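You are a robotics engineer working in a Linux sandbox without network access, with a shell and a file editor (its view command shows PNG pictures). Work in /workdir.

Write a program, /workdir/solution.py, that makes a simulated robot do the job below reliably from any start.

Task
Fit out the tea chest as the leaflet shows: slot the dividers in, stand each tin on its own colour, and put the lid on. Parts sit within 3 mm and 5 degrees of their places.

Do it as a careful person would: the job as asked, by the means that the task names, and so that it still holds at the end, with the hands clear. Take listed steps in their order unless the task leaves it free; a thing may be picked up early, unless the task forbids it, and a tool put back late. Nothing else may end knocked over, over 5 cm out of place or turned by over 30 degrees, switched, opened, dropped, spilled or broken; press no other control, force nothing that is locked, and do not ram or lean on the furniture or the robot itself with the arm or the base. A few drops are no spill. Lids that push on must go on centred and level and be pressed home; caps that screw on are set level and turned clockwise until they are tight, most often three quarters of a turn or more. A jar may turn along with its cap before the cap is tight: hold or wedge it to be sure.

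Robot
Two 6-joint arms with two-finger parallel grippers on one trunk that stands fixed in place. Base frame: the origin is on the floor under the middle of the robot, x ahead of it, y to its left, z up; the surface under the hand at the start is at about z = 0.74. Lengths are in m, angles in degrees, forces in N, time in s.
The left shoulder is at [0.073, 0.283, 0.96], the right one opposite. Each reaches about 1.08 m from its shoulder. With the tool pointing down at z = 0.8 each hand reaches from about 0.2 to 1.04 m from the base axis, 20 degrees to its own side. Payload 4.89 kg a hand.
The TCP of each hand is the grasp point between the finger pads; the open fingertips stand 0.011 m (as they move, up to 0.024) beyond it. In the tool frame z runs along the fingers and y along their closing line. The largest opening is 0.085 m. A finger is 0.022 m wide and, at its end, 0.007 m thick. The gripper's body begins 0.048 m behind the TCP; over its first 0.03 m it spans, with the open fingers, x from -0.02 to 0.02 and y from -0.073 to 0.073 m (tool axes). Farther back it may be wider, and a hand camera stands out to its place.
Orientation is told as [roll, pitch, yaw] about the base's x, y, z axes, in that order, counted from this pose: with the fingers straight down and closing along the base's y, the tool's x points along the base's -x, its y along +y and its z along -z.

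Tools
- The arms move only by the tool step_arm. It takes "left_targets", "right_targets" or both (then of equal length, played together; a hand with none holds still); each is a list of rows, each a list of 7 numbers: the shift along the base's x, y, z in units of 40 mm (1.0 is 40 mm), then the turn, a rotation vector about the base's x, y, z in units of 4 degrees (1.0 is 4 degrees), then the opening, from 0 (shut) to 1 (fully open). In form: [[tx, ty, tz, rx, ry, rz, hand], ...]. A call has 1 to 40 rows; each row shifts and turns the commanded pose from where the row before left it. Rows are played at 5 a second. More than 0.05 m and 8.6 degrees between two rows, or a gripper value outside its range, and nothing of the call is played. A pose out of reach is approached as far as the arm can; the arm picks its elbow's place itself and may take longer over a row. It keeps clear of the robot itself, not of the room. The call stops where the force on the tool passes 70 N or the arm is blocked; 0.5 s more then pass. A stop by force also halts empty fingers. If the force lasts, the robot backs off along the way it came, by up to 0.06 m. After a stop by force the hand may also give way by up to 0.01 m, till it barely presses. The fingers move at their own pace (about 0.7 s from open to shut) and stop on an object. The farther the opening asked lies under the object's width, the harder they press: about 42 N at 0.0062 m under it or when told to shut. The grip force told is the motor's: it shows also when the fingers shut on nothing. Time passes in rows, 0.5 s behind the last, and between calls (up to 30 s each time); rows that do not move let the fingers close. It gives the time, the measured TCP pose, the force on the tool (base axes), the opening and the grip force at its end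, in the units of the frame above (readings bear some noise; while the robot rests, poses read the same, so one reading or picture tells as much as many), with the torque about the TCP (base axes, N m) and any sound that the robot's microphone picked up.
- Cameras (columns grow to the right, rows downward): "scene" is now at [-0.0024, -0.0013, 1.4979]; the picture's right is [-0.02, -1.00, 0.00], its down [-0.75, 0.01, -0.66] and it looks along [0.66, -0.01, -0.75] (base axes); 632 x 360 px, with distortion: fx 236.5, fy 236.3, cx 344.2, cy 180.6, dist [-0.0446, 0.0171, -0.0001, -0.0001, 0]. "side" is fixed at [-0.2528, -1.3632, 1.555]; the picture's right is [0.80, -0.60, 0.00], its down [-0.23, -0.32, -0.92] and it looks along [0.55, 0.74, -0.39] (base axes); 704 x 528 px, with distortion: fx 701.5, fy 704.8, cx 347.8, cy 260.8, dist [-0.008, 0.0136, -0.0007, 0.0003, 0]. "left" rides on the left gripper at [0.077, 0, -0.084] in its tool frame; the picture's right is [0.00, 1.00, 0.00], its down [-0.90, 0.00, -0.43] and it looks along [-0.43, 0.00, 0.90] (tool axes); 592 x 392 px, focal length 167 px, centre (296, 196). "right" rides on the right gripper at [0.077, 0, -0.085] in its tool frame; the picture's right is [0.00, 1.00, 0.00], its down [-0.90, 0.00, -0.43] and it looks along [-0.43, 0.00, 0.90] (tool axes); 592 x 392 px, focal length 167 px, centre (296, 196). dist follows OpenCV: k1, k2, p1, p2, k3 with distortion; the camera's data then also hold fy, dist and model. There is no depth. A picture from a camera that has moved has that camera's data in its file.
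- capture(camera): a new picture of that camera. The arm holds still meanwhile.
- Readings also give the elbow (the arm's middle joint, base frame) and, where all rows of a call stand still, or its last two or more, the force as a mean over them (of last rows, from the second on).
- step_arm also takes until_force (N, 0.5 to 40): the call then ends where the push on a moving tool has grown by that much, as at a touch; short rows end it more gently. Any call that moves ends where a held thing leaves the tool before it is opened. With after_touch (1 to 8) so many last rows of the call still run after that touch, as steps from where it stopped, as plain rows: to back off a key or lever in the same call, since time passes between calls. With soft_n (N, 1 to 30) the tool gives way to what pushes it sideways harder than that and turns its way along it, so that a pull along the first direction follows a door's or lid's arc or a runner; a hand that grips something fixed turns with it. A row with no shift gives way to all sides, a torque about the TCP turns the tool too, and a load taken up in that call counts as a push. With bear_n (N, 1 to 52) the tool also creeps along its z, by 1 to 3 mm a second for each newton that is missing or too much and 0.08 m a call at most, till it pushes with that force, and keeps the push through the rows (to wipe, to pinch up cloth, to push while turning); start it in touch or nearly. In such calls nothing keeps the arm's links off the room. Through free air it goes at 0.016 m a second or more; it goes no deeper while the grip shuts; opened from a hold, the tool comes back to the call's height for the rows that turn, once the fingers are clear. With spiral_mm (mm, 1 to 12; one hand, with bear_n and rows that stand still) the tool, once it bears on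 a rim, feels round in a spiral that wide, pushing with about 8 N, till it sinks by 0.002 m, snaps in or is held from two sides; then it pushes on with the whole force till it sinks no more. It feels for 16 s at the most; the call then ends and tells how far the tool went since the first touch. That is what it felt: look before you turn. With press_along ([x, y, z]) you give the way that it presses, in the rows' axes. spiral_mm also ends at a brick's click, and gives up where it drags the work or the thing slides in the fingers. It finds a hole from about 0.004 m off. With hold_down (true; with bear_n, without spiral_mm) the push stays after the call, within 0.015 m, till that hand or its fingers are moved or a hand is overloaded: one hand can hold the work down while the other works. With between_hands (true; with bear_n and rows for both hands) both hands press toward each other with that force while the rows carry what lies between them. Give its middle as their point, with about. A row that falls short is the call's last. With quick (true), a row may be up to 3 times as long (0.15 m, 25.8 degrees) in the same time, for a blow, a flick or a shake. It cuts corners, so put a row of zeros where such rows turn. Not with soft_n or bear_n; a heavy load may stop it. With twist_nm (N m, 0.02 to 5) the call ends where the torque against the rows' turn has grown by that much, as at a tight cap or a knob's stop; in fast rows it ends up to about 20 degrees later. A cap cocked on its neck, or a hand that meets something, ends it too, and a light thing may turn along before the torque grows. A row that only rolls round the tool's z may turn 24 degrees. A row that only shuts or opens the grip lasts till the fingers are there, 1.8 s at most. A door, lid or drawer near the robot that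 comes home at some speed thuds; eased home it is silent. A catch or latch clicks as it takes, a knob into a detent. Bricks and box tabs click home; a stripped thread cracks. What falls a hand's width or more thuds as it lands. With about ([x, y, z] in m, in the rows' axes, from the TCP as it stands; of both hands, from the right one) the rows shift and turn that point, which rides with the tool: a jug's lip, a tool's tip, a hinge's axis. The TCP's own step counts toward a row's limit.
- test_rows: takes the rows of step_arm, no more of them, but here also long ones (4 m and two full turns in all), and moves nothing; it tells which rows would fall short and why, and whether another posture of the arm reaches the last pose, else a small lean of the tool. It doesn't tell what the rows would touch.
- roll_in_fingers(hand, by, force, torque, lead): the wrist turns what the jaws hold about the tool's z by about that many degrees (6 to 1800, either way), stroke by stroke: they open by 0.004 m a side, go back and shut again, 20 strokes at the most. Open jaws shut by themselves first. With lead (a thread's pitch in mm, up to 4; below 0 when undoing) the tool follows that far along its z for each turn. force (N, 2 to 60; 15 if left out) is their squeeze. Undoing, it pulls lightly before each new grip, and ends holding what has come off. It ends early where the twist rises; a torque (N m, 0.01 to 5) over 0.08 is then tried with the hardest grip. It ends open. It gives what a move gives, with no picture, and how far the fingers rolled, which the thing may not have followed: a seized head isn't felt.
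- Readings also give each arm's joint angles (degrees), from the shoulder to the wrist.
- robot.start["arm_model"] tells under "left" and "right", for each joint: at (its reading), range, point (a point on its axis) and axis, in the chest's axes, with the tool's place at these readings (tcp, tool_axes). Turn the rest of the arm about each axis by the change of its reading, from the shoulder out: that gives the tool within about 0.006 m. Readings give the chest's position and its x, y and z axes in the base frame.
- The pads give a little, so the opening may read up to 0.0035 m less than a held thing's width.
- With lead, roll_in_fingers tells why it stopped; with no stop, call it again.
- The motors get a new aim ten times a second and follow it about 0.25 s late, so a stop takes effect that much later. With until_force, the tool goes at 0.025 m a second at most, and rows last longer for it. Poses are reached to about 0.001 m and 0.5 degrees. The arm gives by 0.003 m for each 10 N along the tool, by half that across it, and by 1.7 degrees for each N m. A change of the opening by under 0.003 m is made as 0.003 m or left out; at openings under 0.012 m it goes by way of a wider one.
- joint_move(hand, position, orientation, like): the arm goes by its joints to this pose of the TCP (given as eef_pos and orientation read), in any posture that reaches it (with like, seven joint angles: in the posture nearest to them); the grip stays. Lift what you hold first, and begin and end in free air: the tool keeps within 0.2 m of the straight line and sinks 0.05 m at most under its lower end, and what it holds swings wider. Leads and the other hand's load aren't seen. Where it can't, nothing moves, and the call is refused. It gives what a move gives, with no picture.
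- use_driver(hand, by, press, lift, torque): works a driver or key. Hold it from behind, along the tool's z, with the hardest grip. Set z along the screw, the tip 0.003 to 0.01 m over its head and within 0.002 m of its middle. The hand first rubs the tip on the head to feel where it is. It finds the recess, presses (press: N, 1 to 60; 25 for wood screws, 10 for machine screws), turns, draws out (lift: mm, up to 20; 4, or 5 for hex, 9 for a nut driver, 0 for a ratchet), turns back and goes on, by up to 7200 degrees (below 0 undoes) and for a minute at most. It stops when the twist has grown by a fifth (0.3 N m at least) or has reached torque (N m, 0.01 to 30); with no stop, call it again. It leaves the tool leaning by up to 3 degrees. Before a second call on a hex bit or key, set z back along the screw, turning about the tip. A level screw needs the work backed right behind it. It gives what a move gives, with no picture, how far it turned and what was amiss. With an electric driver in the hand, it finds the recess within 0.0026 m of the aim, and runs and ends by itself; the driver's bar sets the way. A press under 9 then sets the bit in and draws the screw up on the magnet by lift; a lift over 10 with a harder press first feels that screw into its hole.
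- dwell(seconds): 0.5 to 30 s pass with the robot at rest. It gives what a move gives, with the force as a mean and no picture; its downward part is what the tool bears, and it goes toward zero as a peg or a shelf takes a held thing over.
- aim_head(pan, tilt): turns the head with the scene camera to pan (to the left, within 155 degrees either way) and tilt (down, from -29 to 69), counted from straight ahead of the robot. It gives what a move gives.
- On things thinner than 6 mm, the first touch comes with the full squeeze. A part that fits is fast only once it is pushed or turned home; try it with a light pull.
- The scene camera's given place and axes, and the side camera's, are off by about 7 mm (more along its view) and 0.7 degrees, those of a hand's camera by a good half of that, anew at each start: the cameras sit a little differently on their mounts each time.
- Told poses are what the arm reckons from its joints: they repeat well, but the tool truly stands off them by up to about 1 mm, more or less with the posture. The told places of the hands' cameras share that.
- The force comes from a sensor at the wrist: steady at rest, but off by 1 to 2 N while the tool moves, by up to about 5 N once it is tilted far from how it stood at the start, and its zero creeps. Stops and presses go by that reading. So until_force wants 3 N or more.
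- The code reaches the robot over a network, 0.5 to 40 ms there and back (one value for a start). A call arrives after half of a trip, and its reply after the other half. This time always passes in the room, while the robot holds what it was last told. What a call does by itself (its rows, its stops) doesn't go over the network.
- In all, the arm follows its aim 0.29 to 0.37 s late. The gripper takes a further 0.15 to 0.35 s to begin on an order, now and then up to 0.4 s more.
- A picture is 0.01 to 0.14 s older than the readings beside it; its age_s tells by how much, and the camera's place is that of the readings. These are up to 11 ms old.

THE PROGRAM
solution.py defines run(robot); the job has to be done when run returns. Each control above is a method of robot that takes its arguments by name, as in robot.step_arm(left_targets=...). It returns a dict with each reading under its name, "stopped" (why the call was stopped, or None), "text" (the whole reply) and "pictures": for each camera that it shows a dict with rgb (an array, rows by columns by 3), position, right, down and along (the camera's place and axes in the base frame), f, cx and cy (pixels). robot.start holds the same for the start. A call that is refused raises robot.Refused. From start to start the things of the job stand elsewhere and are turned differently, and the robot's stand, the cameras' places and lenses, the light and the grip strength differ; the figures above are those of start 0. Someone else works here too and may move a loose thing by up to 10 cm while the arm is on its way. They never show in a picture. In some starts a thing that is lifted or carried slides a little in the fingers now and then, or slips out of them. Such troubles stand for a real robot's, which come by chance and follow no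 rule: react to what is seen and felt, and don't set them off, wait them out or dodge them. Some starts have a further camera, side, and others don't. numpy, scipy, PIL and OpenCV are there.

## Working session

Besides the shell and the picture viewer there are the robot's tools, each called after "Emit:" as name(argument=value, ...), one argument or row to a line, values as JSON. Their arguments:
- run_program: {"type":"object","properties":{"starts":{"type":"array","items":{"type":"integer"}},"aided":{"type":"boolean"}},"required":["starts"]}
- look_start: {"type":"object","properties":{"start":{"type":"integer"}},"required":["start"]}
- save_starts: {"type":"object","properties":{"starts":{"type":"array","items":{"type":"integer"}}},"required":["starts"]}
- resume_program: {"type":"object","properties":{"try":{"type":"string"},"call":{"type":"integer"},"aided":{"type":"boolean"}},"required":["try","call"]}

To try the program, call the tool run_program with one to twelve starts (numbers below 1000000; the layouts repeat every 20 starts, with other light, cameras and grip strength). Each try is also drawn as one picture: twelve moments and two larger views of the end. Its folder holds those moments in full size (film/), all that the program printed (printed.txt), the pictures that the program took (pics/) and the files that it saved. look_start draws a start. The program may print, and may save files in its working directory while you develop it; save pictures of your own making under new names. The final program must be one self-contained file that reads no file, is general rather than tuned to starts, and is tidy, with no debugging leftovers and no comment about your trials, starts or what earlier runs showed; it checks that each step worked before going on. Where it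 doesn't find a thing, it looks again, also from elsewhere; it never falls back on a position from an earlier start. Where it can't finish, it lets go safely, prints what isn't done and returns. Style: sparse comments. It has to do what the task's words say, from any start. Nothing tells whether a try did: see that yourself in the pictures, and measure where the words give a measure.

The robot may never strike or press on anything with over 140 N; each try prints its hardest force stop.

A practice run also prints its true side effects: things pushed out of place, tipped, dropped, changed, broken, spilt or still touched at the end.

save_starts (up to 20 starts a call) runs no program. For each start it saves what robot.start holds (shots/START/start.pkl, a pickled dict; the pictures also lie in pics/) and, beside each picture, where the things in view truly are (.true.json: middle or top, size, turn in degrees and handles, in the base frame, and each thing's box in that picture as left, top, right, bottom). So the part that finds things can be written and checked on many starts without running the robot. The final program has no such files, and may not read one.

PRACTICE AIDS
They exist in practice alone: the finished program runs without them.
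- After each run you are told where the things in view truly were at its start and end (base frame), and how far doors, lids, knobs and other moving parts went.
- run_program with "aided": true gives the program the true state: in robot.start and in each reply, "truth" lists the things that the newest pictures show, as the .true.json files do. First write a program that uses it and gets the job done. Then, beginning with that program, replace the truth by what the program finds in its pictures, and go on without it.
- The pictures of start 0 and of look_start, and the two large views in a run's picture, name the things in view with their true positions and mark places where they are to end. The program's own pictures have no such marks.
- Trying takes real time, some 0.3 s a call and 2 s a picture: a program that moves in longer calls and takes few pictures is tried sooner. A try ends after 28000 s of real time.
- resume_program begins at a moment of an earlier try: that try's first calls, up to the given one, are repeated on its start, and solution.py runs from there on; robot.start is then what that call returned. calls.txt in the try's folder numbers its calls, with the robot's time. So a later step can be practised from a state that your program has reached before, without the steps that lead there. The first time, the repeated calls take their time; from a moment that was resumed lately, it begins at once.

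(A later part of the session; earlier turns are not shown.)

```bash
cd /workdir && ls runs && cat runs/009_start5/log.txt | head -400
```

```text
002_start0
003_start0
004_start1
005_start1
006_start1
007_start1
008_start2
008_start3
008_start4
008_start5
008_start6
008_start7
008_start8
008_start9
009_start5
   1 l 6r [0.5968, 0.2995, 1.0748] [0.0, -0.2, 0.2] w 0.0852 0.1 F [0.0, 0.4, 0.0] [-0.07, 0.03, -0.02] left joints allow a turn about the tool's z of: [170.0, -170.0]
   2 r 11r [0.4697, -0.3302, 1.0101] [0.0, 0.0, 0.0] w 0.0852 0.1 F [0.0, 0.0, 0.3] [0.0, 0.02, 0.0] right joints allow a turn about the tool's z of: [180.0, -160.0]
      TRUTH cream tray ([0.657, 0.309, 0.747], -90.0, 0)
   3 l 14r [0.6284, 0.0176, 0.8755] [-0.2, -0.2, 0.2] w 0.0852 0.1 F [0.1, -0.1, 0.4] [0.01, 0.01, -0.04] left joints allow a turn about the tool's z of: [200.0, -150.0]
      TRUTH leaflet ([0.933, 0.008, 0.873], -92.0, 0)
   5 l 12r [0.6278, 0.0394, 0.8353] [0.1, 0.0, 70.0] w 0.0852 0.1 F [-0.1, 0.1, 0.9] [0.0, -0.01, -0.01] left joints allow a turn about the tool's z of: [260.0, -80.0]
   7 l 13r [0.6802, 0.0256, 0.8587] [0.1, 15.2, 0.1] w 0.0852 0.2 F [-0.4, -0.7, -0.9] [0.06, 0.03, -0.03] left joints allow a turn about the tool's z of: [190.0, -150.0]
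   9 l 12r [0.6278, 0.0057, 0.8362] [0.0, 0.2, -70.1] w 0.0852 0.1 F [0.1, 0.6, 0.2] [-0.08, 0.02, 0.01] left joints allow a turn about the tool's z of: [130.0, -220.0]
   11 l 13r [0.6127, 0.0238, 0.8407] [-0.1, -22.0, -0.1] w 0.0852 0.1 F [0.3, 1.1, 0.9] [-0.12, 0.12, -0.07] left joints allow a turn about the tool's z of: [200.0, -150.0]
[12 26s] mount [ 0.0013 -0.0011  0.0092  0.0039 -0.3943 -0.4558] <622.8 26.0 740.8 | -76.5 0.0 0.0> 0.9431
   13 l 14r [0.6269, 0.2997, 0.9871] [-0.2, -0.1, -0.3] w 0.0852 0.0 F [0.0, 0.1, 0.0] [-0.02, 0.02, -0.01] left joints allow a turn about the tool's z of: [170.0, -170.0]
[14 30s] wall 0.581 0.1189
   15 l 8r [0.4701, 0.3001, 1.0109] [-0.2, -0.1, -0.2] w 0.0852 0.1 F [0.0, 0.4, 0.2] [-0.03, 0.0, -0.03] left joints allow a turn about the tool's z of: [170.0, -170.0]
   16 r 16r [0.6394, 0.0255, 0.8767] [0.0, 0.0, 0.0] w 0.0852 0.1 F [-0.1, -0.5, -0.1] [0.06, -0.03, 0.0] right joints allow a turn about the tool's z of: [140.0, -200.0]
   18 r 12r [0.6264, 0.0452, 0.8366] [0.1, 0.2, 69.8] w 0.0852 0.1 F [0.2, 0.4, 0.4] [-0.06, 0.02, -0.01] right joints allow a turn about the tool's z of: [210.0, -130.0]
   20 r 13r [0.6706, 0.0258, 0.8595] [0.0, 14.9, 0.1] w 0.0852 0.0 F [-0.2, 0.0, -0.1] [-0.01, -0.04, -0.01] right joints allow a turn about the tool's z of: [150.0, -190.0]
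   22 r 12r [0.6279, 0.0111, 0.8368] [0.0, 0.1, -69.8] w 0.0852 0.0 F [0.6, 0.3, 0.3] [-0.04, 0.08, 0.0] right joints allow a turn about the tool's z of: [70.0, -270.0]
   24 r 13r [0.6172, 0.0314, 0.8417] [0.0, -22.1, 0.1] w 0.0852 0.0 F [0.7, 0.6, -0.1] [-0.09, 0.1, -0.03] right joints allow a turn about the tool's z of: [140.0, -200.0]
[25 52s] mount [-0.0029 -0.0005 -0.0004  0.2964 -0.1266 -0.0727] <621.5 27.7 740.0 | -76.7 0.0 0.0> 0.9553
   26 r 12r [0.6061, -0.2231, 0.9358] [0.2, -0.2, 0.1] w 0.0852 0.1 F [0.2, -0.1, 0.2] [0.01, 0.04, -0.01] right joints allow a turn about the tool's z of: [160.0, -180.0]
[27 56s] lid <670.5 -381.2 744.0 | -95.7 0.0 0.0> 0.6513 0.8602
[27 56s] search divider <688.0 -205.8 744.0 | -6.0 0.0 0.0> 0.8036
   28 r 8r [0.6878, -0.2059, 0.8187] [0.0, 0.1, -5.7] w 0.0137 0.0 F [-0.2, -0.2, 0.1] [0.01, -0.02, 0.0] right joints allow a turn about the tool's z of: [160.0, -180.0]
[29 60s] divider <675.3 -203.8 744.0 | -5.6 0.0 0.0> 0.8438 0.4559
[29 60s] lid beside <670.2 -381.4 744.0 | -95.8 0.0 0.0> 0.9868
[29 60s] gap -0.0722
   30 r 7r [0.6747, -0.2044, 0.8189] [0.0, 0.1, -5.7] w 0.0137 0.0 F [0.1, -0.2, 0.2] [0.02, 0.02, 0.01] right joints allow a turn about the tool's z of: [160.0, -180.0]
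[31 62s] divider <673.4 -203.4 744.0 | -5.6 0.0 0.0> 0.7812 0.3972
[31 62s] lid beside <670.1 -381.6 744.0 | -95.9 0.0 0.0> 0.8052
[31 62s] gap -0.0725
   32 r 3r [0.6728, -0.2044, 0.8141] [0.0, 0.1, -5.7] w 0.0137 0.1 F [0.6, 0.2, 0.2] [-0.03, 0.08, 0.0] right joints allow a turn about the tool's z of: [160.0, -180.0]
   33 r 9r [0.6732, -0.204, 0.7794] [-0.1, 0.1, -5.7] w 0.0137 0.1 F [0.3, 0.2, 0.4] [-0.03, 0.03, 0.01] right joints allow a turn about the tool's z of: [160.0, -180.0]
   34 r 2r [0.6732, -0.204, 0.7796] [0.0, 0.1, -5.7] w 0.0137 0.1 F [0.1, 0.1, 0.2] [-0.02, 0.0, 0.0] right joints allow a turn about the tool's z of: [160.0, -180.0]
   35 r 3r [0.6733, -0.2039, 0.7795] [0.0, 0.1, -5.7] w 0.004 23.8 F [0.1, 0.6, 0.6] [-0.02, -0.02, 0.03] right joints allow a turn about the tool's z of: [160.0, -180.0]
   36 r 3r [0.6731, -0.2041, 0.7998] [0.0, 0.1, -5.7] w 0.004 23.4 F [0.2, 0.3, -0.5] [-0.04, 0.04, -0.01] right joints allow a turn about the tool's z of: [160.0, -180.0]
      TRUTH long divider ([0.687, -0.206, 0.78], -6.0, 0)
   37 r 14r [0.6454, 0.0474, 0.8534] [-0.1, 0.1, -76.5] w 0.004 23.1 F [0.0, -0.3, -0.1] [0.05, 0.0, 0.0] right joints allow a turn about the tool's z of: [70.0, -280.0]
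      TRUTH long divider ([0.649, 0.033, 0.834], -76.0, 0)
[38 74s] chest <621.7 28.0 740.0 | -76.6 0.0 0.0> 0.9537
[38 74s] in hand <10.0 0.0 -35.5 | 0.0 0.0 -0.0> <0.1 0.0 -35.5 | 0.0 0.0 0.0> 0.2716 [ 0.0003  0.0001 -0.0066  0.2252  6.3937 -0.0078]
   39 r 5r [0.6475, 0.0437, 0.8264] [0.2, -3.2, -76.4] w 0.004 22.8 F [0.0, 0.3, 0.4] [-0.04, 0.0, 0.0] right joints allow a turn about the tool's z of: [70.0, -280.0]
      TRUTH long divider ([0.651, 0.028, 0.808], -76.0, 3)
   40 r 29r [0.6482, 0.0434, 0.7972] [0.2, -0.3, -76.7] w 0.004 23.3 F [-0.1, 0.7, 1.5] [-0.02, -0.01, -0.03] right joints allow a turn about the tool's z of: [70.0, -280.0] stopped in row 23 (right hand): TOUCH
      TRUTH long divider ([0.651, 0.03, 0.782], -77.0, 11)
[40 80s] short of home 0.0138
   41 r 3r [0.6469, 0.0434, 0.7971] [0.2, -0.3, -76.7] w 0.014 0.1 F [0.1, 0.2, 0.6] [-0.02, 0.01, 0.0] right joints allow a turn about the tool's z of: [70.0, -280.0]
   42 r 4r [0.6473, 0.0432, 0.8502] [0.0, -0.1, -76.7] w 0.014 0.0 F [0.1, 0.3, -0.2] [-0.03, 0.01, -0.01] right joints allow a turn about the tool's z of: [70.0, -280.0]
   43 r 8r [0.6102, 0.0336, 0.8462] [0.2, -0.1, -31.5] w 0.014 0.1 F [0.6, 0.3, 0.5] [-0.04, 0.07, -0.01] right joints allow a turn about the tool's z of: [110.0, -230.0]
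[44 86s] chest <621.4 27.5 740.0 | -76.7 0.0 0.0> 0.9562
[44 86s] check ('long', 0, 0.029, 0) <0.0 0.8 0.0 | -1.0 0.0 0.0> 0.3214
   45 r 12r [0.6062, -0.2237, 0.9355] [0.0, 0.0, 0.0] w 0.0852 0.0 F [0.1, 0.5, 0.1] [-0.08, 0.02, -0.02] right joints allow a turn about the tool's z of: [160.0, -180.0]
[46 89s] lid <670.7 -381.5 744.0 | -95.7 0.0 0.0> 0.6448 0.8441
[46 89s] search divider <689.5 -177.5 744.0 | -6.0 0.0 0.0> 0.8134
   47 r 9r [0.689, -0.1783, 0.8186] [0.1, 0.1, -5.8] w 0.0137 0.2 F [0.5, 0.5, 0.6] [-0.06, 0.08, 0.01] right joints allow a turn about the tool's z of: [160.0, -190.0]
[48 94s] divider <678.0 -176.1 744.0 | -6.1 0.0 0.0> 0.8125 0.4517
[48 94s] lid beside <670.3 -381.1 744.0 | -95.7 0.0 0.0> 0.9706
[48 94s] gap -0.0997
   49 r 3r [0.6777, -0.1771, 0.8134] [0.1, 0.1, -5.8] w 0.0137 0.1 F [0.8, 0.1, 0.1] [-0.01, 0.11, -0.01] right joints allow a turn about the tool's z of: [160.0, -190.0]
   50 r 9r [0.678, -0.177, 0.7791] [0.1, 0.1, -5.8] w 0.0137 0.1 F [0.2, 0.1, 0.5] [-0.02, 0.03, -0.01] right joints allow a turn about the tool's z of: [160.0, -190.0]
   51 r 2r [0.678, -0.177, 0.7792] [0.1, 0.1, -5.8] w 0.0137 0.0 F [0.1, 0.3, 0.8] [-0.05, 0.01, 0.0] right joints allow a turn about the tool's z of: [160.0, -190.0]
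   52 r 3r [0.678, -0.1766, 0.7792] [0.2, 0.1, -6.1] w 0.004 23.2 F [0.2, 2.3, 0.5] [0.03, 0.02, 0.13] right joints allow a turn about the tool's z of: [160.0, -190.0]
   53 r 3r [0.6778, -0.1773, 0.7992] [0.1, 0.1, -6.3] w 0.004 23.4 F [0.1, 0.2, -0.8] [-0.04, 0.02, -0.02] right joints allow a turn about the tool's z of: [160.0, -190.0]
      TRUTH long divider ([0.69, -0.179, 0.78], -6.0, 0)
   54 r 14r [0.5889, 0.0341, 0.8522] [0.1, 0.0, -76.6] w 0.004 23.4 F [0.5, -0.2, 0.0] [0.03, 0.07, 0.0] right joints allow a turn about the tool's z of: [60.0, -280.0]
      TRUTH long divider ([0.592, 0.022, 0.833], -77.0, 0)
[55 105s] chest <621.5 27.6 740.0 | -76.8 0.0 0.0> 0.9378
[55 105s] in hand <9.6 0.0 -35.2 | 0.0 0.0 -0.0> <-0.0 0.0 -35.2 | 0.0 0.0 0.0> 0.329 [ 0.0002  0.0003 -0.0068  0.2355  6.8293  0.0122]
   56 r 5r [0.5908, 0.0291, 0.8266] [0.1, -3.2, -76.6] w 0.004 23.2 F [0.0, 0.1, 0.2] [-0.01, -0.01, 0.0] right joints allow a turn about the tool's z of: [60.0, -280.0]
      TRUTH long divider ([0.594, 0.016, 0.808], -77.0, 3)
   57 r 29r [0.5908, 0.0295, 0.7972] [0.3, -0.4, -77.0] w 0.004 23.0 F [0.4, -0.2, 0.9] [0.03, 0.04, -0.01] right joints allow a turn about the tool's z of: [70.0, -280.0] stopped in row 23 (right hand): TOUCH
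      TRUTH long divider ([0.594, 0.018, 0.781], -77.0, 11)
[57 112s] short of home 0.0141
   58 r 3r [0.5909, 0.0295, 0.7973] [-0.2, -0.3, -77.0] w 0.014 0.1 F [0.1, 0.1, 0.5] [-0.01, 0.02, 0.0] right joints allow a turn about the tool's z of: [70.0, -280.0]
   59 r 4r [0.5909, 0.0284, 0.8493] [0.0, -0.2, -77.0] w 0.014 0.1 F [0.6, -0.1, -0.1] [0.01, 0.08, -0.01] right joints allow a turn about the tool's z of: [70.0, -280.0]
   60 r 8r [0.61, 0.0334, 0.8453] [0.0, -0.2, -32.0] w 0.014 0.0 F [-0.2, 0.3, 0.1] [-0.04, -0.03, -0.01] right joints allow a turn about the tool's z of: [110.0, -230.0]
[61 118s] chest <621.5 27.4 740.0 | -76.7 0.0 0.0> 0.9532
[61 118s] check ('long', 0, 0.029, 0) <0.0 1.4 0.0 | -0.9 0.0 0.0> 0.4
[61 118s] check ('long', 0, -0.029, 0) <-0.0 3.6 0.0 | 2.3 0.0 0.0> 0.9811
   62 r 12r [0.6064, -0.2244, 0.9351] [-0.1, -0.1, -0.1] w 0.0852 0.0 F [-0.1, 0.3, 0.2] [-0.04, -0.01, 0.0] right joints allow a turn about the tool's z of: [160.0, -180.0]
[63 121s] lid <670.7 -381.5 744.0 | -95.7 0.0 0.0> 0.6392 0.8449
[63 121s] search divider <680.5 -260.1 744.0 | -6.0 0.0 0.0> 0.9445
   64 r 8r [0.6803, -0.2622, 0.8181] [-0.1, 0.0, -5.7] w 0.0137 0.0 F [0.6, 0.2, 0.1] [-0.02, 0.09, 0.0] right joints allow a turn about the tool's z of: [160.0, -180.0]
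[65 125s] divider <682.5 -261.3 744.0 | -5.8 0.0 0.0> 1.0 1.5254
[65 125s] lid beside <670.3 -381.5 744.0 | -95.7 0.0 0.0> 0.844
[65 125s] gap -0.0158
   66 r 3r [0.6822, -0.2629, 0.8101] [-0.1, 0.0, -5.7] w 0.0036 0.1 F [0.2, 0.1, 0.7] [0.0, 0.02, 0.0] right joints allow a turn about the tool's z of: [160.0, -180.0]
   67 r 3r [0.6822, -0.263, 0.8019] [-0.1, 0.0, -5.7] w 0.0036 0.1 F [0.6, 0.1, 0.6] [0.0, 0.08, 0.0] right joints allow a turn about the tool's z of: [160.0, -180.0]
   68 r 6r [0.681, -0.2741, 0.8023] [0.0, 0.0, -5.7] w 0.0032 0.0 F [0.5, 2.5, 1.8] [-0.05, 0.08, -0.01] right joints allow a turn about the tool's z of: [160.0, -180.0]
      TRUTH glazed lid ([0.67, -0.386, 0.776], -96.0, 0)
   69 r 3r [0.6818, -0.2629, 0.8044] [-0.1, 0.0, -5.7] w 0.0036 0.2 F [-0.1, 0.3, -0.2] [-0.04, -0.02, -0.01] right joints allow a turn about the tool's z of: [160.0, -180.0]
   70 r 3r [0.6819, -0.263, 0.8182] [-0.1, 0.0, -5.7] w 0.0144 0.0 F [0.2, 0.2, -0.3] [-0.02, 0.03, -0.01] right joints allow a turn about the tool's z of: [160.0, -180.0]
[71 132s] divider <682.4 -260.9 744.0 | -5.7 0.0 0.0> 0.9688 1.512
[71 132s] lid beside <669.7 -385.7 744.0 | -95.7 0.0 0.0> 0.8519
[71 132s] gap -0.0204
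   72 r 3r [0.682, -0.2619, 0.8137] [-0.1, 0.0, -5.7] w 0.0144 0.0 F [0.4, 0.4, 0.3] [-0.05, 0.05, 0.0] right joints allow a turn about the tool's z of: [160.0, -180.0]
   73 r 9r [0.6822, -0.2612, 0.7983] [-0.1, 0.0, -5.7] w 0.0144 0.0 F [0.4, 1.5, -0.1] [-0.15, 0.04, 0.01] right joints allow a turn about the tool's z of: [160.0, -180.0] stopped in row 6 (right hand): TOUCH
[73 136s] SETBACK the fingers met something beside the short divider
   74 r 5r [0.6819, -0.2621, 0.8806] [-0.1, 0.0, -5.7] w 0.0144 0.1 F [0.4, 0.0, -0.5] [0.0, 0.05, -0.02] right joints allow a turn about the tool's z of: [160.0, -180.0]
   75 r 6r [0.6063, -0.2243, 0.9357] [-0.1, 0.1, -0.2] w 0.0852 0.1 F [0.6, -0.2, -0.1] [0.03, 0.09, -0.01] right joints allow a turn about the tool's z of: [160.0, -180.0]
[76 139s] lid <670.0 -386.1 744.0 | -95.7 0.0 0.0> 0.6247 0.8486
[76 139s] search divider <679.0 -260.1 744.0 | -6.0 0.0 0.0> 0.943
   77 r 8r [0.6783, -0.2626, 0.8189] [-0.1, 0.1, -5.7] w 0.014 0.1 F [0.3, 0.3, 0.1] [-0.05, 0.05, 0.0] right joints allow a turn about the tool's z of: [160.0, -180.0]
[78 145s] divider <682.3 -261.3 744.0 | -5.8 0.0 0.0> 1.0 1.3974
[78 145s] lid beside <669.5 -386.1 744.0 | -95.7 0.0 0.0> 0.7944
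[78 145s] gap -0.0204
   79 r 3r [0.6815, -0.2624, 0.8139] [-0.1, 0.1, -5.7] w 0.014 0.0 F [-0.2, 0.4, 0.7] [-0.07, -0.03, -0.01] right joints allow a turn about the tool's z of: [160.0, -180.0]
   80 r 9r [0.6821, -0.2616, 0.7978] [0.0, 0.1, -5.7] w 0.0137 0.1 F [0.5, 3.0, -1.4] [-0.03, 0.06, 0.01] right joints allow a turn about the tool's z of: [160.0, -180.0] stopped in row 7 (right hand): TOUCH
[80 148s] SETBACK the fingers met something beside the short divider
   81 r 5r [0.682, -0.2619, 0.8806] [-0.1, 0.1, -5.7] w 0.014 0.0 F [0.5, 0.2, -0.3] [-0.02, 0.07, -0.01] right joints allow a turn about the tool's z of: [160.0, -180.0]
   82 r 6r [0.6066, -0.2243, 0.937] [-0.1, 0.2, 0.1] w 0.0852 0.0 F [0.8, 0.4, -0.1] [-0.06, 0.11, -0.01] right joints allow a turn about the tool's z of: [160.0, -180.0]
[83 152s] lid <669.9 -386.0 744.0 | -95.7 0.0 0.0> 0.624 0.8556
[83 152s] search divider <683.5 -261.6 744.0 | -6.0 0.0 0.0> 0.9527
   84 r 9r [0.6834, -0.263, 0.8203] [0.0, -0.2, -5.8] w 0.0144 0.2 F [0.1, 0.2, -0.3] [-0.04, 0.03, 0.0] right joints allow a turn about the tool's z of: [160.0, -180.0]
[85 156s] divider <682.2 -261.2 744.0 | -5.8 0.0 0.0> 1.0 1.3564
[85 156s] lid beside <669.5 -385.8 744.0 | -95.7 0.0 0.0> 0.8636
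[85 156s] gap -0.0202
   86 r 3r [0.6824, -0.2621, 0.8151] [0.0, -0.1, -5.8] w 0.0144 0.0 F [0.5, 0.4, 0.4] [-0.05, 0.08, 0.0] right joints allow a turn about the tool's z of: [160.0, -180.0]
   87 r 9r [0.6826, -0.2615, 0.7946] [0.1, -0.2, -5.7] w 0.0137 0.1 F [1.8, 3.0, -1.0] [-0.01, 0.09, 0.04] right joints allow a turn about the tool's z of: [160.0, -180.0] stopped in row 8 (right hand): TOUCH
[87 160s] SETBACK the fingers met something beside the short divider
   88 r 5r [0.6822, -0.2625, 0.8809] [0.0, -0.1, -5.8] w 0.0144 0.0 F [0.3, 0.2, -0.5] [-0.02, 0.04, 0.0] right joints allow a turn about the tool's z of: [160.0, -180.0]
   89 r 6r [0.607, -0.2243, 0.9371] [0.0, 0.0, 0.0] w 0.0852 0.0 F [0.5, 0.2, 0.1] [-0.01, 0.07, -0.02] right joints allow a turn about the tool's z of: [160.0, -180.0]
[90 163s] lid <669.8 -385.8 744.0 | -95.7 0.0 0.0> 0.6223 0.8342
[90 163s] search divider <680.5 -260.1 744.0 | -6.0 0.0 0.0> 0.9422
   91 r 8r [0.6804, -0.2624, 0.8199] [0.0, 0.0, -5.7] w 0.014 0.1 F [0.6, 0.4, 0.4] [-0.06, 0.08, -0.01] right joints allow a turn about the tool's z of: [160.0, -180.0]
[92 168s] divider <682.3 -261.3 744.0 | -5.8 0.0 0.0> 1.0 1.4392
[92 168s] lid beside <669.5 -385.6 744.0 | -95.7 0.0 0.0> 0.8257
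[92 168s] gap -0.02
   93 r 3r [0.6825, -0.2613, 0.8151] [0.0, 0.0, -5.7] w 0.014 0.0 F [0.0, 0.2, 0.2] [-0.03, 0.0, 0.0] right joints allow a turn about the tool's z of: [160.0, -180.0]
< truncated lines 145-264 >
...59] [-0.1, 0.0, -45.4] w 0.0584 0.2 F [-0.2, 0.0, 0.9] [0.01, 0.0, 0.01] left joints allow a turn about the tool's z of: [130.0, -210.0]
[159 280s] tin rooibos <507.2 238.2 743.0 | -103.0 0.0 0.0> 0.7222 0.9268
[159 280s] tin joint <509.6 235.9 739.7 | -103.0 0.0 0.0> 0.8056
   160 l 2r [0.5092, 0.2357, 0.8265] [-0.1, -0.1, -45.4] w 0.0584 0.1 F [-0.2, -0.2, 0.5] [0.03, 0.0, 0.0] left joints allow a turn about the tool's z of: [130.0, -210.0]
   161 l 7r [0.5094, 0.2355, 0.8008] [-0.1, 0.0, -45.4] w 0.0584 0.1 F [0.0, -0.1, 0.5] [0.01, 0.01, 0.01] left joints allow a turn about the tool's z of: [130.0, -210.0]
   162 l 3r [0.5094, 0.2355, 0.8009] [-0.1, 0.0, -45.4] w 0.0432 26.9 F [0.2, 0.0, 0.8] [0.01, 0.03, 0.0] left joints allow a turn about the tool's z of: [130.0, -210.0]
   163 l 15r [0.6652, 0.0985, 0.8794] [-0.7, -0.1, -19.2] w 0.0432 26.9 F [-0.1, 0.2, 0.1] [-0.01, -0.01, -0.02] left joints allow a turn about the tool's z of: [170.0, -170.0]
      TRUTH rooibos tin ([0.663, 0.099, 0.846], -76.0, 0)
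[164 288s] chest <623.2 25.7 740.0 | -76.5 0.0 0.0> 0.6398
[164 288s] in hand <0.5 -1.5 0.0 | 0.0 0.0 -0.0>
   165 l 2r [0.665, 0.0986, 0.8709] [-0.7, -0.1, -19.2] w 0.0432 26.7 F [0.2, -0.2, 0.2] [0.05, 0.06, 0.0] left joints allow a turn about the tool's z of: [170.0, -170.0]
      TRUTH rooibos tin ([0.663, 0.099, 0.838], -76.0, 0)
   166 l 14r [0.6651, 0.099, 0.855] [-0.6, -0.1, -19.2] w 0.0432 27.1 F [-0.2, 0.1, -0.4] [-0.01, -0.03, 0.0] left joints allow a turn about the tool's z of: [170.0, -170.0] stopped in row 6 (left hand): TOUCH
      TRUTH short divider ([0.627, 0.019, 0.776], -1.0, 99)
      TRUTH rooibos tin ([0.663, 0.1, 0.822], -76.0, 0)
      TRUTH ginger tin ([0.664, 0.047, 0.806], -82.0, 24)
      TRUTH camomile tin ([0.697, -0.021, 0.792], -83.0, 49)
[166 291s] short of home 0.0457
   167 l 3r [0.665, 0.0983, 0.8549] [-0.6, -0.1, -19.2] w 0.052 0.2 F [0.3, -0.1, 0.1] [0.02, 0.05, 0.0] left joints allow a turn about the tool's z of: [170.0, -170.0]
      TRUTH long divider ([0.603, 0.017, 0.768], -78.0, 90)
      TRUTH long divider ([0.644, 0.027, 0.768], -84.0, 90)
      TRUTH rooibos tin ([0.663, 0.108, 0.781], -75.0, 19)
      TRUTH ginger tin ([0.664, 0.048, 0.805], -84.0, 30)
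      TRUTH camomile tin ([0.695, -0.023, 0.79], -83.0, 48)
   168 l 3r [0.6649, 0.0983, 0.8845] [-0.6, -0.1, -19.2] w 0.052 0.1 F [-0.2, -0.3, 0.1] [0.03, -0.03, 0.0] left joints allow a turn about the tool's z of: [170.0, -170.0]
   169 l 4r [0.6999, 0.0861, 0.8689] [-0.2, 0.1, -19.3] w 0.052 0.1 F [-0.2, -0.1, 0.5] [0.0, -0.01, 0.02] left joints allow a turn about the tool's z of: [170.0, -170.0]
[170 296s] chest <623.2 25.8 740.0 | -76.5 0.0 0.0> 0.5584
[170 296s] tin rooibos <669.2 109.9 748.0 | -80.0 0.0 0.0> 0.5278 0.5359
[170 296s] check rooibos None
   171 l 11r [0.695, 0.3422, 0.8632] [-0.3, 0.0, -0.2] w 0.058 0.1 F [-0.2, -0.4, 0.2] [0.08, -0.01, 0.0] left joints allow a turn about the tool's z of: [170.0, -180.0]
[172 299s] tin assam <658.1 385.7 743.0 | -64.0 0.0 0.0> 0.9444 0.9301
[172 299s] grip <658.1 385.7 805.8 | 60.0 -12.0 0.0> -12.4559 62.886
   173 l 12r [0.6571, 0.3844, 0.8378] [-0.1, -12.1, 59.5] w 0.058 0.0 F [0.1, 0.4, 0.7] [-0.06, 0.03, 0.01] left joints allow a turn about the tool's z of: [220.0, -120.0]
[174 302s] tin assam <658.4 386.0 743.0 | -64.0 0.0 0.0> 0.9167 0.9129
[174 302s] tin joint <657.8 385.2 744.2 | -64.0 0.0 0.0> 0.9583
   175 l 2r [0.6573, 0.3833, 0.8327] [-0.1, -12.1, 59.5] w 0.058 0.0 F [0.0, 0.7, 0.8] [-0.1, 0.03, 0.03] left joints allow a turn about the tool's z of: [220.0, -120.0]
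   176 l 7r [0.6569, 0.3837, 0.8073] [-0.1, -12.1, 59.5] w 0.058 0.1 F [0.4, 0.5, 0.8] [-0.09, 0.08, 0.02] left joints allow a turn about the tool's z of: [220.0, -120.0]
   177 l 3r [0.6568, 0.3837, 0.8074] [-0.1, -12.1, 59.5] w 0.0432 26.7 F [0.3, 0.4, 0.9] [-0.09, 0.06, 0.0] left joints allow a turn about the tool's z of: [220.0, -120.0]
   178 l 22r [0.6343, -0.0374, 0.8811] [-0.3, -12.2, 47.0] w 0.0432 26.4 F [0.0, 0.7, 0.4] [-0.09, 0.06, -0.01] left joints allow a turn about the tool's z of: [250.0, -90.0]
      TRUTH long divider ([0.603, 0.012, 0.769], -80.0, 89)
      TRUTH long divider ([0.641, 0.027, 0.768], -85.0, 90)
      TRUTH short divider ([0.635, 0.006, 0.792], -1.0, 175)
      TRUTH ginger tin ([0.685, 0.029, 0.776], -55.0, 0)
      TRUTH camomile tin ([0.686, -0.02, 0.776], -130.0, 0)
      TRUTH assam tin ([0.636, -0.035, 0.846], -77.0, 0)
[179 313s] chest <622.9 25.9 740.0 | -76.5 0.0 0.0> 0.6633
[179 313s] in hand <1.4 0.8 -0.0 | 0.0 0.0 -0.0>
   180 l 2r [0.6345, -0.0374, 0.8727] [-0.3, -12.2, 47.0] w 0.0432 26.3 F [-0.2, 0.6, 0.4] [-0.11, -0.01, 0.02] left joints allow a turn about the tool's z of: [250.0, -90.0]
      TRUTH assam tin ([0.636, -0.035, 0.837], -77.0, 0)
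   181 l 14r [0.6342, -0.0373, 0.8492] [-0.3, -12.2, 47.0] w 0.0432 26.0 F [0.3, 1.1, 2.2] [-0.11, 0.02, 0.0] left joints allow a turn about the tool's z of: [250.0, -90.0] stopped in row 7 (left hand): TOUCH
      TRUTH assam tin ([0.636, -0.035, 0.814], -77.0, 0)
[181 316s] short of home 0.038
   182 l 3r [0.6342, -0.0372, 0.8491] [-0.3, -12.2, 47.0] w 0.052 0.4 F [-0.3, 0.6, 0.9] [-0.09, 0.01, -0.01] left joints allow a turn about the tool's z of: [250.0, -90.0]
      TRUTH assam tin ([0.636, -0.032, 0.811], -74.0, 7)
   183 l 3r [0.6343, -0.0371, 0.8793] [-0.3, -12.2, 47.0] w 0.052 0.0 F [0.1, 0.8, 0.3] [-0.12, 0.03, -0.02] left joints allow a turn about the tool's z of: [250.0, -90.0]
      TRUTH assam tin ([0.634, -0.026, 0.809], -74.0, 11)
   184 l 4r [0.6606, -0.0098, 0.869] [-0.2, -0.2, 46.9] w 0.052 0.1 F [-0.2, -0.5, 0.2] [0.08, -0.02, -0.01] left joints allow a turn about the tool's z of: [240.0, -100.0]
[185 320s] chest <622.7 26.0 740.0 | -76.5 0.0 0.0> 0.7123
[185 320s] tin assam <634.5 -32.5 748.0 | 145.0 0.0 0.0> 0.4167 0.3748
[185 320s] check assam None
   186 l 11r [0.771, 0.2263, 0.8635] [-0.5, 0.0, -0.3] w 0.058 0.1 F [-0.1, -0.6, 0.2] [0.08, -0.01, -0.01] left joints allow a turn about the tool's z of: [180.0, -170.0]
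[187 323s] tin sencha <735.8 229.1 743.0 | -115.0 0.0 0.0> 0.9167 0.9667
[187 323s] grip <735.8 229.1 804.0 | 10.0 0.0 0.0> 38.5215 14.6304
   188 l 5r [0.7344, 0.2275, 0.8352] [-0.5, -0.1, 9.8] w 0.058 0.1 F [0.0, -0.4, 0.6] [0.06, 0.02, 0.03] left joints allow a turn about the tool's z of: [190.0, -160.0]
[189 325s] tin sencha <736.0 229.5 743.0 | -115.0 0.0 0.0> 0.8889 0.9636
[189 325s] tin joint <735.4 229.2 743.9 | -115.0 0.0 0.0> 0.9444
   190 l 2r [0.7334, 0.2274, 0.83] [-0.5, -0.1, 9.7] w 0.058 0.1 F [0.1, -0.3, 0.6] [0.05, 0.03, 0.02] left joints allow a turn about the tool's z of: [190.0, -160.0]
   191 l 7r [0.7338, 0.2273, 0.8045] [-0.5, -0.1, 9.7] w 0.058 0.0 F [0.0, 0.2, 0.7] [-0.01, 0.03, 0.0] left joints allow a turn about the tool's z of: [190.0, -160.0]
   192 l 3r [0.7338, 0.2274, 0.8047] [-0.5, -0.1, 9.7] w 0.0432 26.6 F [0.4, 0.2, 0.3] [-0.01, 0.09, 0.01] left joints allow a turn about the tool's z of: [190.0, -160.0]
      TRUTH sencha tin ([0.735, 0.228, 0.772], -115.0, 0)
   193 l 15r [0.6191, 0.0228, 0.878] [-0.8, -0.2, 47.9] w 0.0432 26.5 F [0.3, 0.3, 0.0] [-0.02, 0.04, -0.01] left joints allow a turn about the tool's z of: [240.0, -100.0]
      TRUTH sencha tin ([0.62, 0.024, 0.845], -76.0, 0)
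[194 334s] chest <622.8 25.8 740.0 | -76.4 0.0 0.0> 0.7801
[194 334s] in hand <1.5 -0.2 0.0 | -0.0 0.0 -0.0>
   195 l 2r [0.6193, 0.0229, 0.8703] [-0.8, -0.2, 47.9] w 0.0432 26.7 F [0.0, -0.2, 0.1] [0.05, 0.01, 0.01] left joints allow a turn about the tool's z of: [240.0, -100.0]
      TRUTH sencha tin ([0.621, 0.024, 0.838], -76.0, 0)
   196 l 14r [0.6198, 0.0228, 0.8679] [-0.9, -0.2, 47.9] w 0.0432 26.6 F [0.3, -0.1, 1.8] [0.04, 0.01, 0.02] left joints allow a turn about the tool's z of: [240.0, -100.0] stopped in row 3 (left hand): TOUCH
      TRUTH sencha tin ([0.621, 0.024, 0.835], -76.0, 0)
[196 337s] short of home 0.0591
   197 l 3r [0.6197, 0.0228, 0.8679] [-0.9, -0.2, 47.9] w 0.052 0.3 F [0.1, -0.2, 0.4] [0.07, 0.05, 0.02] left joints allow a turn about the tool's z of: [240.0, -100.0]
      TRUTH sencha tin ([0.62, 0.024, 0.832], -76.0, 10)
   198 l 3r [0.6197, 0.0227, 0.8984] [-0.9, -0.2, 47.9] w 0.052 0.0 F [0.1, 0.0, -0.1] [0.01, 0.02, 0.0] left joints allow a turn about the tool's z of: [240.0, -100.0]
      TRUTH short divider ([0.635, 0.0, 0.792], 2.0, 165)
      TRUTH camomile tin ([0.686, -0.025, 0.776], -129.0, 0)
      TRUTH sencha tin ([0.625, 0.035, 0.803], -59.0, 49)
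      TRUTH assam tin ([0.633, -0.028, 0.809], -75.0, 11)
   199 l 4r [0.6463, 0.0517, 0.8689] [-0.1, -0.1, 47.9] w 0.052 0.1 F [-0.1, -0.1, 0.7] [0.04, -0.02, -0.02] left joints allow a turn about the tool's z of: [240.0, -100.0]
[200 341s] chest <623.0 25.7 740.0 | -76.5 0.0 0.0> 0.6825
[200 341s] tin sencha <624.4 19.9 748.0 | -100.0 0.0 0.0> 0.5278 0.4578
[200 341s] check sencha None
   201 l 9r [0.6607, 0.2283, 0.864] [-0.3, -0.2, -0.1] w 0.058 0.1 F [0.0, -0.5, 0.3] [0.08, 0.02, 0.01] left joints allow a turn about the tool's z of: [180.0, -170.0]
[202 344s] tin mint <624.4 228.3 743.0 | -119.0 0.0 0.0> 0.8889 0.9536
[202 344s] grip <624.4 228.3 804.0 | 5.0 0.0 0.0> 42.5294 13.1323
   203 l 5r [0.6228, 0.2268, 0.8362] [-0.3, -0.3, 4.7] w 0.058 0.1 F [0.2, -0.5, 0.2] [0.08, 0.04, 0.02] left joints allow a turn about the tool's z of: [180.0, -160.0]
[204 346s] tin mint <625.1 228.7 743.0 | -119.0 0.0 0.0> 0.8194 0.9379
[204 346s] tin joint <624.1 228.5 744.3 | -119.0 0.0 0.0> 0.875
   205 l 2r [0.623, 0.2267, 0.8309] [-0.3, -0.3, 4.7] w 0.058 0.0 F [0.1, 0.0, 0.3] [0.03, 0.04, 0.01] left joints allow a turn about the tool's z of: [180.0, -160.0]
   206 l 7r [0.6233, 0.2264, 0.8055] [-0.3, -0.3, 4.7] w 0.058 0.0 F [0.3, -0.3, 0.7] [0.04, 0.06, 0.0] left joints allow a turn about the tool's z of: [180.0, -160.0]
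   207 l 3r [0.6233, 0.2265, 0.8058] [-0.3, -0.3, 4.7] w 0.0432 26.3 F [0.3, -0.2, 0.8] [0.03, 0.04, 0.0] left joints allow a turn about the tool's z of: [180.0, -160.0]
      TRUTH mint tin ([0.624, 0.227, 0.772], -120.0, 0)
   208 l 11r [0.6065, 0.0838, 0.8798] [-0.5, -0.4, 47.0] w 0.0432 27.1 F [-0.3, 0.2, -0.4] [0.0, -0.02, -0.01] left joints allow a turn about the tool's z of: [240.0, -100.0]
      TRUTH mint tin ([0.607, 0.085, 0.846], -77.0, 0)
[209 354s] chest <623.0 25.9 740.0 | -76.4 0.0 0.0> 0.7143
[209 354s] in hand <1.8 -0.2 0.0 | 0.0 0.0 -0.0>
   210 l 2r [0.6066, 0.0839, 0.8718] [-0.5, -0.4, 47.0] w 0.0432 26.8 F [0.2, 0.8, 0.4] [-0.05, 0.04, 0.02] left joints allow a turn about the tool's z of: [240.0, -100.0]
      TRUTH mint tin ([0.607, 0.085, 0.838], -77.0, 0)
      TRUTH sencha tin ([0.621, 0.034, 0.803], -63.0, 49)
   211 l 14r [0.6067, 0.0844, 0.8222] [-0.5, -0.4, 47.0] w 0.0432 27.1 F [-0.2, 0.3, 2.5] [0.0, 0.03, 0.01] left joints allow a turn about the tool's z of: [240.0, -100.0] stopped in row 13 (left hand): TOUCH
      TRUTH short divider ([0.634, -0.006, 0.794], 8.0, 165)
      TRUTH mint tin ([0.607, 0.085, 0.788], -77.0, 0)
      TRUTH sencha tin ([0.62, 0.025, 0.803], -56.0, 63)
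      TRUTH assam tin ([0.634, -0.034, 0.81], -74.0, 11)
[211 358s] short of home 0.0127
   212 l 3r [0.6066, 0.0844, 0.8222] [-0.5, -0.4, 47.0] w 0.052 0.4 F [-0.1, 0.3, 0.5] [0.01, 0.04, 0.01] left joints allow a turn about the tool's z of: [240.0, -100.0]
      TRUTH short divider ([0.634, -0.008, 0.794], 10.0, 165)
      TRUTH mint tin ([0.606, 0.087, 0.787], -77.0, 5)
      TRUTH sencha tin ([0.621, 0.023, 0.803], -55.0, 65)
      TRUTH assam tin ([0.634, -0.036, 0.811], -73.0, 11)
   213 l 3r [0.6066, 0.0844, 0.8521] [-0.6, -0.4, 47.0] w 0.052 0.1 F [-0.1, 0.0, -0.3] [-0.01, 0.02, -0.03] left joints allow a turn about the tool's z of: [240.0, -100.0]
      TRUTH mint tin ([0.602, 0.093, 0.784], -78.0, 12)
   214 l 5r [0.6327, 0.1118, 0.8689] [-0.2, -0.1, 47.0] w 0.052 0.1 F [-0.5, -0.2, -0.1] [0.06, -0.05, 0.0] left joints allow a turn about the tool's z of: [230.0, -110.0]
[215 362s] chest <623.0 25.8 740.0 | -76.5 0.0 0.0> 0.6779
[215 362s] tin mint <603.2 97.9 748.0 | -76.0 0.0 0.0> 0.5694 0.8637
[215 362s] check mint <-12.7 -2.4 0.0 | 0.5 0.0 0.0>
   216 l 9r [0.6965, 0.3045, 0.8643] [-0.3, -0.1, -0.1] w 0.058 0.1 F [-0.3, -0.4, 0.1] [0.06, -0.02, -0.01] left joints allow a turn about the tool's z of: [170.0, -170.0]
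[217 365s] tin oolong <657.7 307.6 743.0 | -115.0 0.0 0.0> 1.0 0.9073
[217 365s] grip <657.7 307.6 804.0 | -35.0 0.0 0.0> 38.4953 9.6238
   218 l 8r [0.6563, 0.3057, 0.8358] [-0.2, -0.3, -35.2] w 0.058 0.0 F [-0.1, 0.0, 0.5] [0.02, -0.01, 0.01] left joints allow a turn about the tool's z of: [130.0, -210.0]
[219 368s] tin oolong <657.6 307.5 743.0 | -115.0 0.0 0.0> 0.9722 0.9173
[219 368s] tin joint <657.3 307.7 743.8 | -115.0 0.0 0.0> 0.9583
   220 l 2r [0.6562, 0.3057, 0.8308] [-0.2, -0.3, -35.2] w 0.058 0.1 F [-0.2, -0.1, 0.6] [0.05, -0.01, 0.04] left joints allow a turn about the tool's z of: [130.0, -210.0]
   221 l 7r [0.6567, 0.3059, 0.8051] [-0.2, -0.3, -35.2] w 0.058 0.0 F [-0.2, -0.3, 0.4] [0.05, -0.02, 0.01] left joints allow a turn about the tool's z of: [130.0, -210.0]
   222 l 3r [0.6567, 0.306, 0.8054] [-0.2, -0.3, -35.2] w 0.0432 26.3 F [-0.3, 0.0, 0.7] [0.03, -0.02, 0.02] left joints allow a turn about the tool's z of: [130.0, -210.0]
      TRUTH oolong tin ([0.655, 0.307, 0.772], -114.0, 0)
   223 l 20r [0.5797, -0.0496, 0.8795] [-0.8, -0.4, 2.7] w 0.0432 26.9 F [-1.2, 0.4, 0.0] [-0.04, -0.05, -0.02] left joints allow a turn about the tool's z of: [210.0, -140.0]
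      TRUTH long divider ([0.639, 0.026, 0.768], -84.0, 89)
      TRUTH short divider ([0.668, -0.041, 0.804], 68.0, 178)
      TRUTH ginger tin ([0.674, 0.04, 0.777], -50.0, 4)
      TRUTH camomile tin ([0.699, -0.025, 0.776], -133.0, 1)
      TRUTH sencha tin ([0.629, -0.047, 0.808], 84.0, 90)
      TRUTH assam tin ([0.681, -0.108, 0.771], -105.0, 11)
      TRUTH oolong tin ([0.578, -0.05, 0.846], -76.0, 0)
      TRUTH assam tin ([0.677, -0.103, 0.769], -106.0, 2)
[224 378s] chest <622.7 25.7 740.0 | -76.4 0.0 0.0> 0.8268
[224 378s] in hand <2.5 -0.0 -0.0 | 0.0 0.0 -0.0>
   225 l 2r [0.5794, -0.0496, 0.8722] [-0.3, -0.4, 3.2] w 0.0432 26.6 F [-0.8, 0.3, -0.1] [-0.01, -0.02, 0.02] left joints allow a turn about the tool's z of: [210.0, -140.0]
      TRUTH mint tin ([0.6, 0.093, 0.784], -77.0, 11)
      TRUTH sencha tin ([0.63, -0.047, 0.806], 113.0, 94)
      TRUTH assam tin ([0.673, -0.098, 0.768], -80.0, 0)
      TRUTH oolong tin ([0.578, -0.049, 0.839], -76.0, 0)
   226 l 14r [0.5796, -0.0498, 0.8095] [-0.3, -0.4, 3.2] w 0.0432 27.1 F [-0.5, 0.1, 0.5] [0.0, -0.03, 0.0] left joints allow a turn about the tool's z of: [210.0, -140.0] stopped in row 14 (left hand): TOUCH
      TRUTH long divider ([0.605, 0.013, 0.769], -80.0, 89)
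      TRUTH long divider ([0.639, 0.026, 0.768], -82.0, 89)
```

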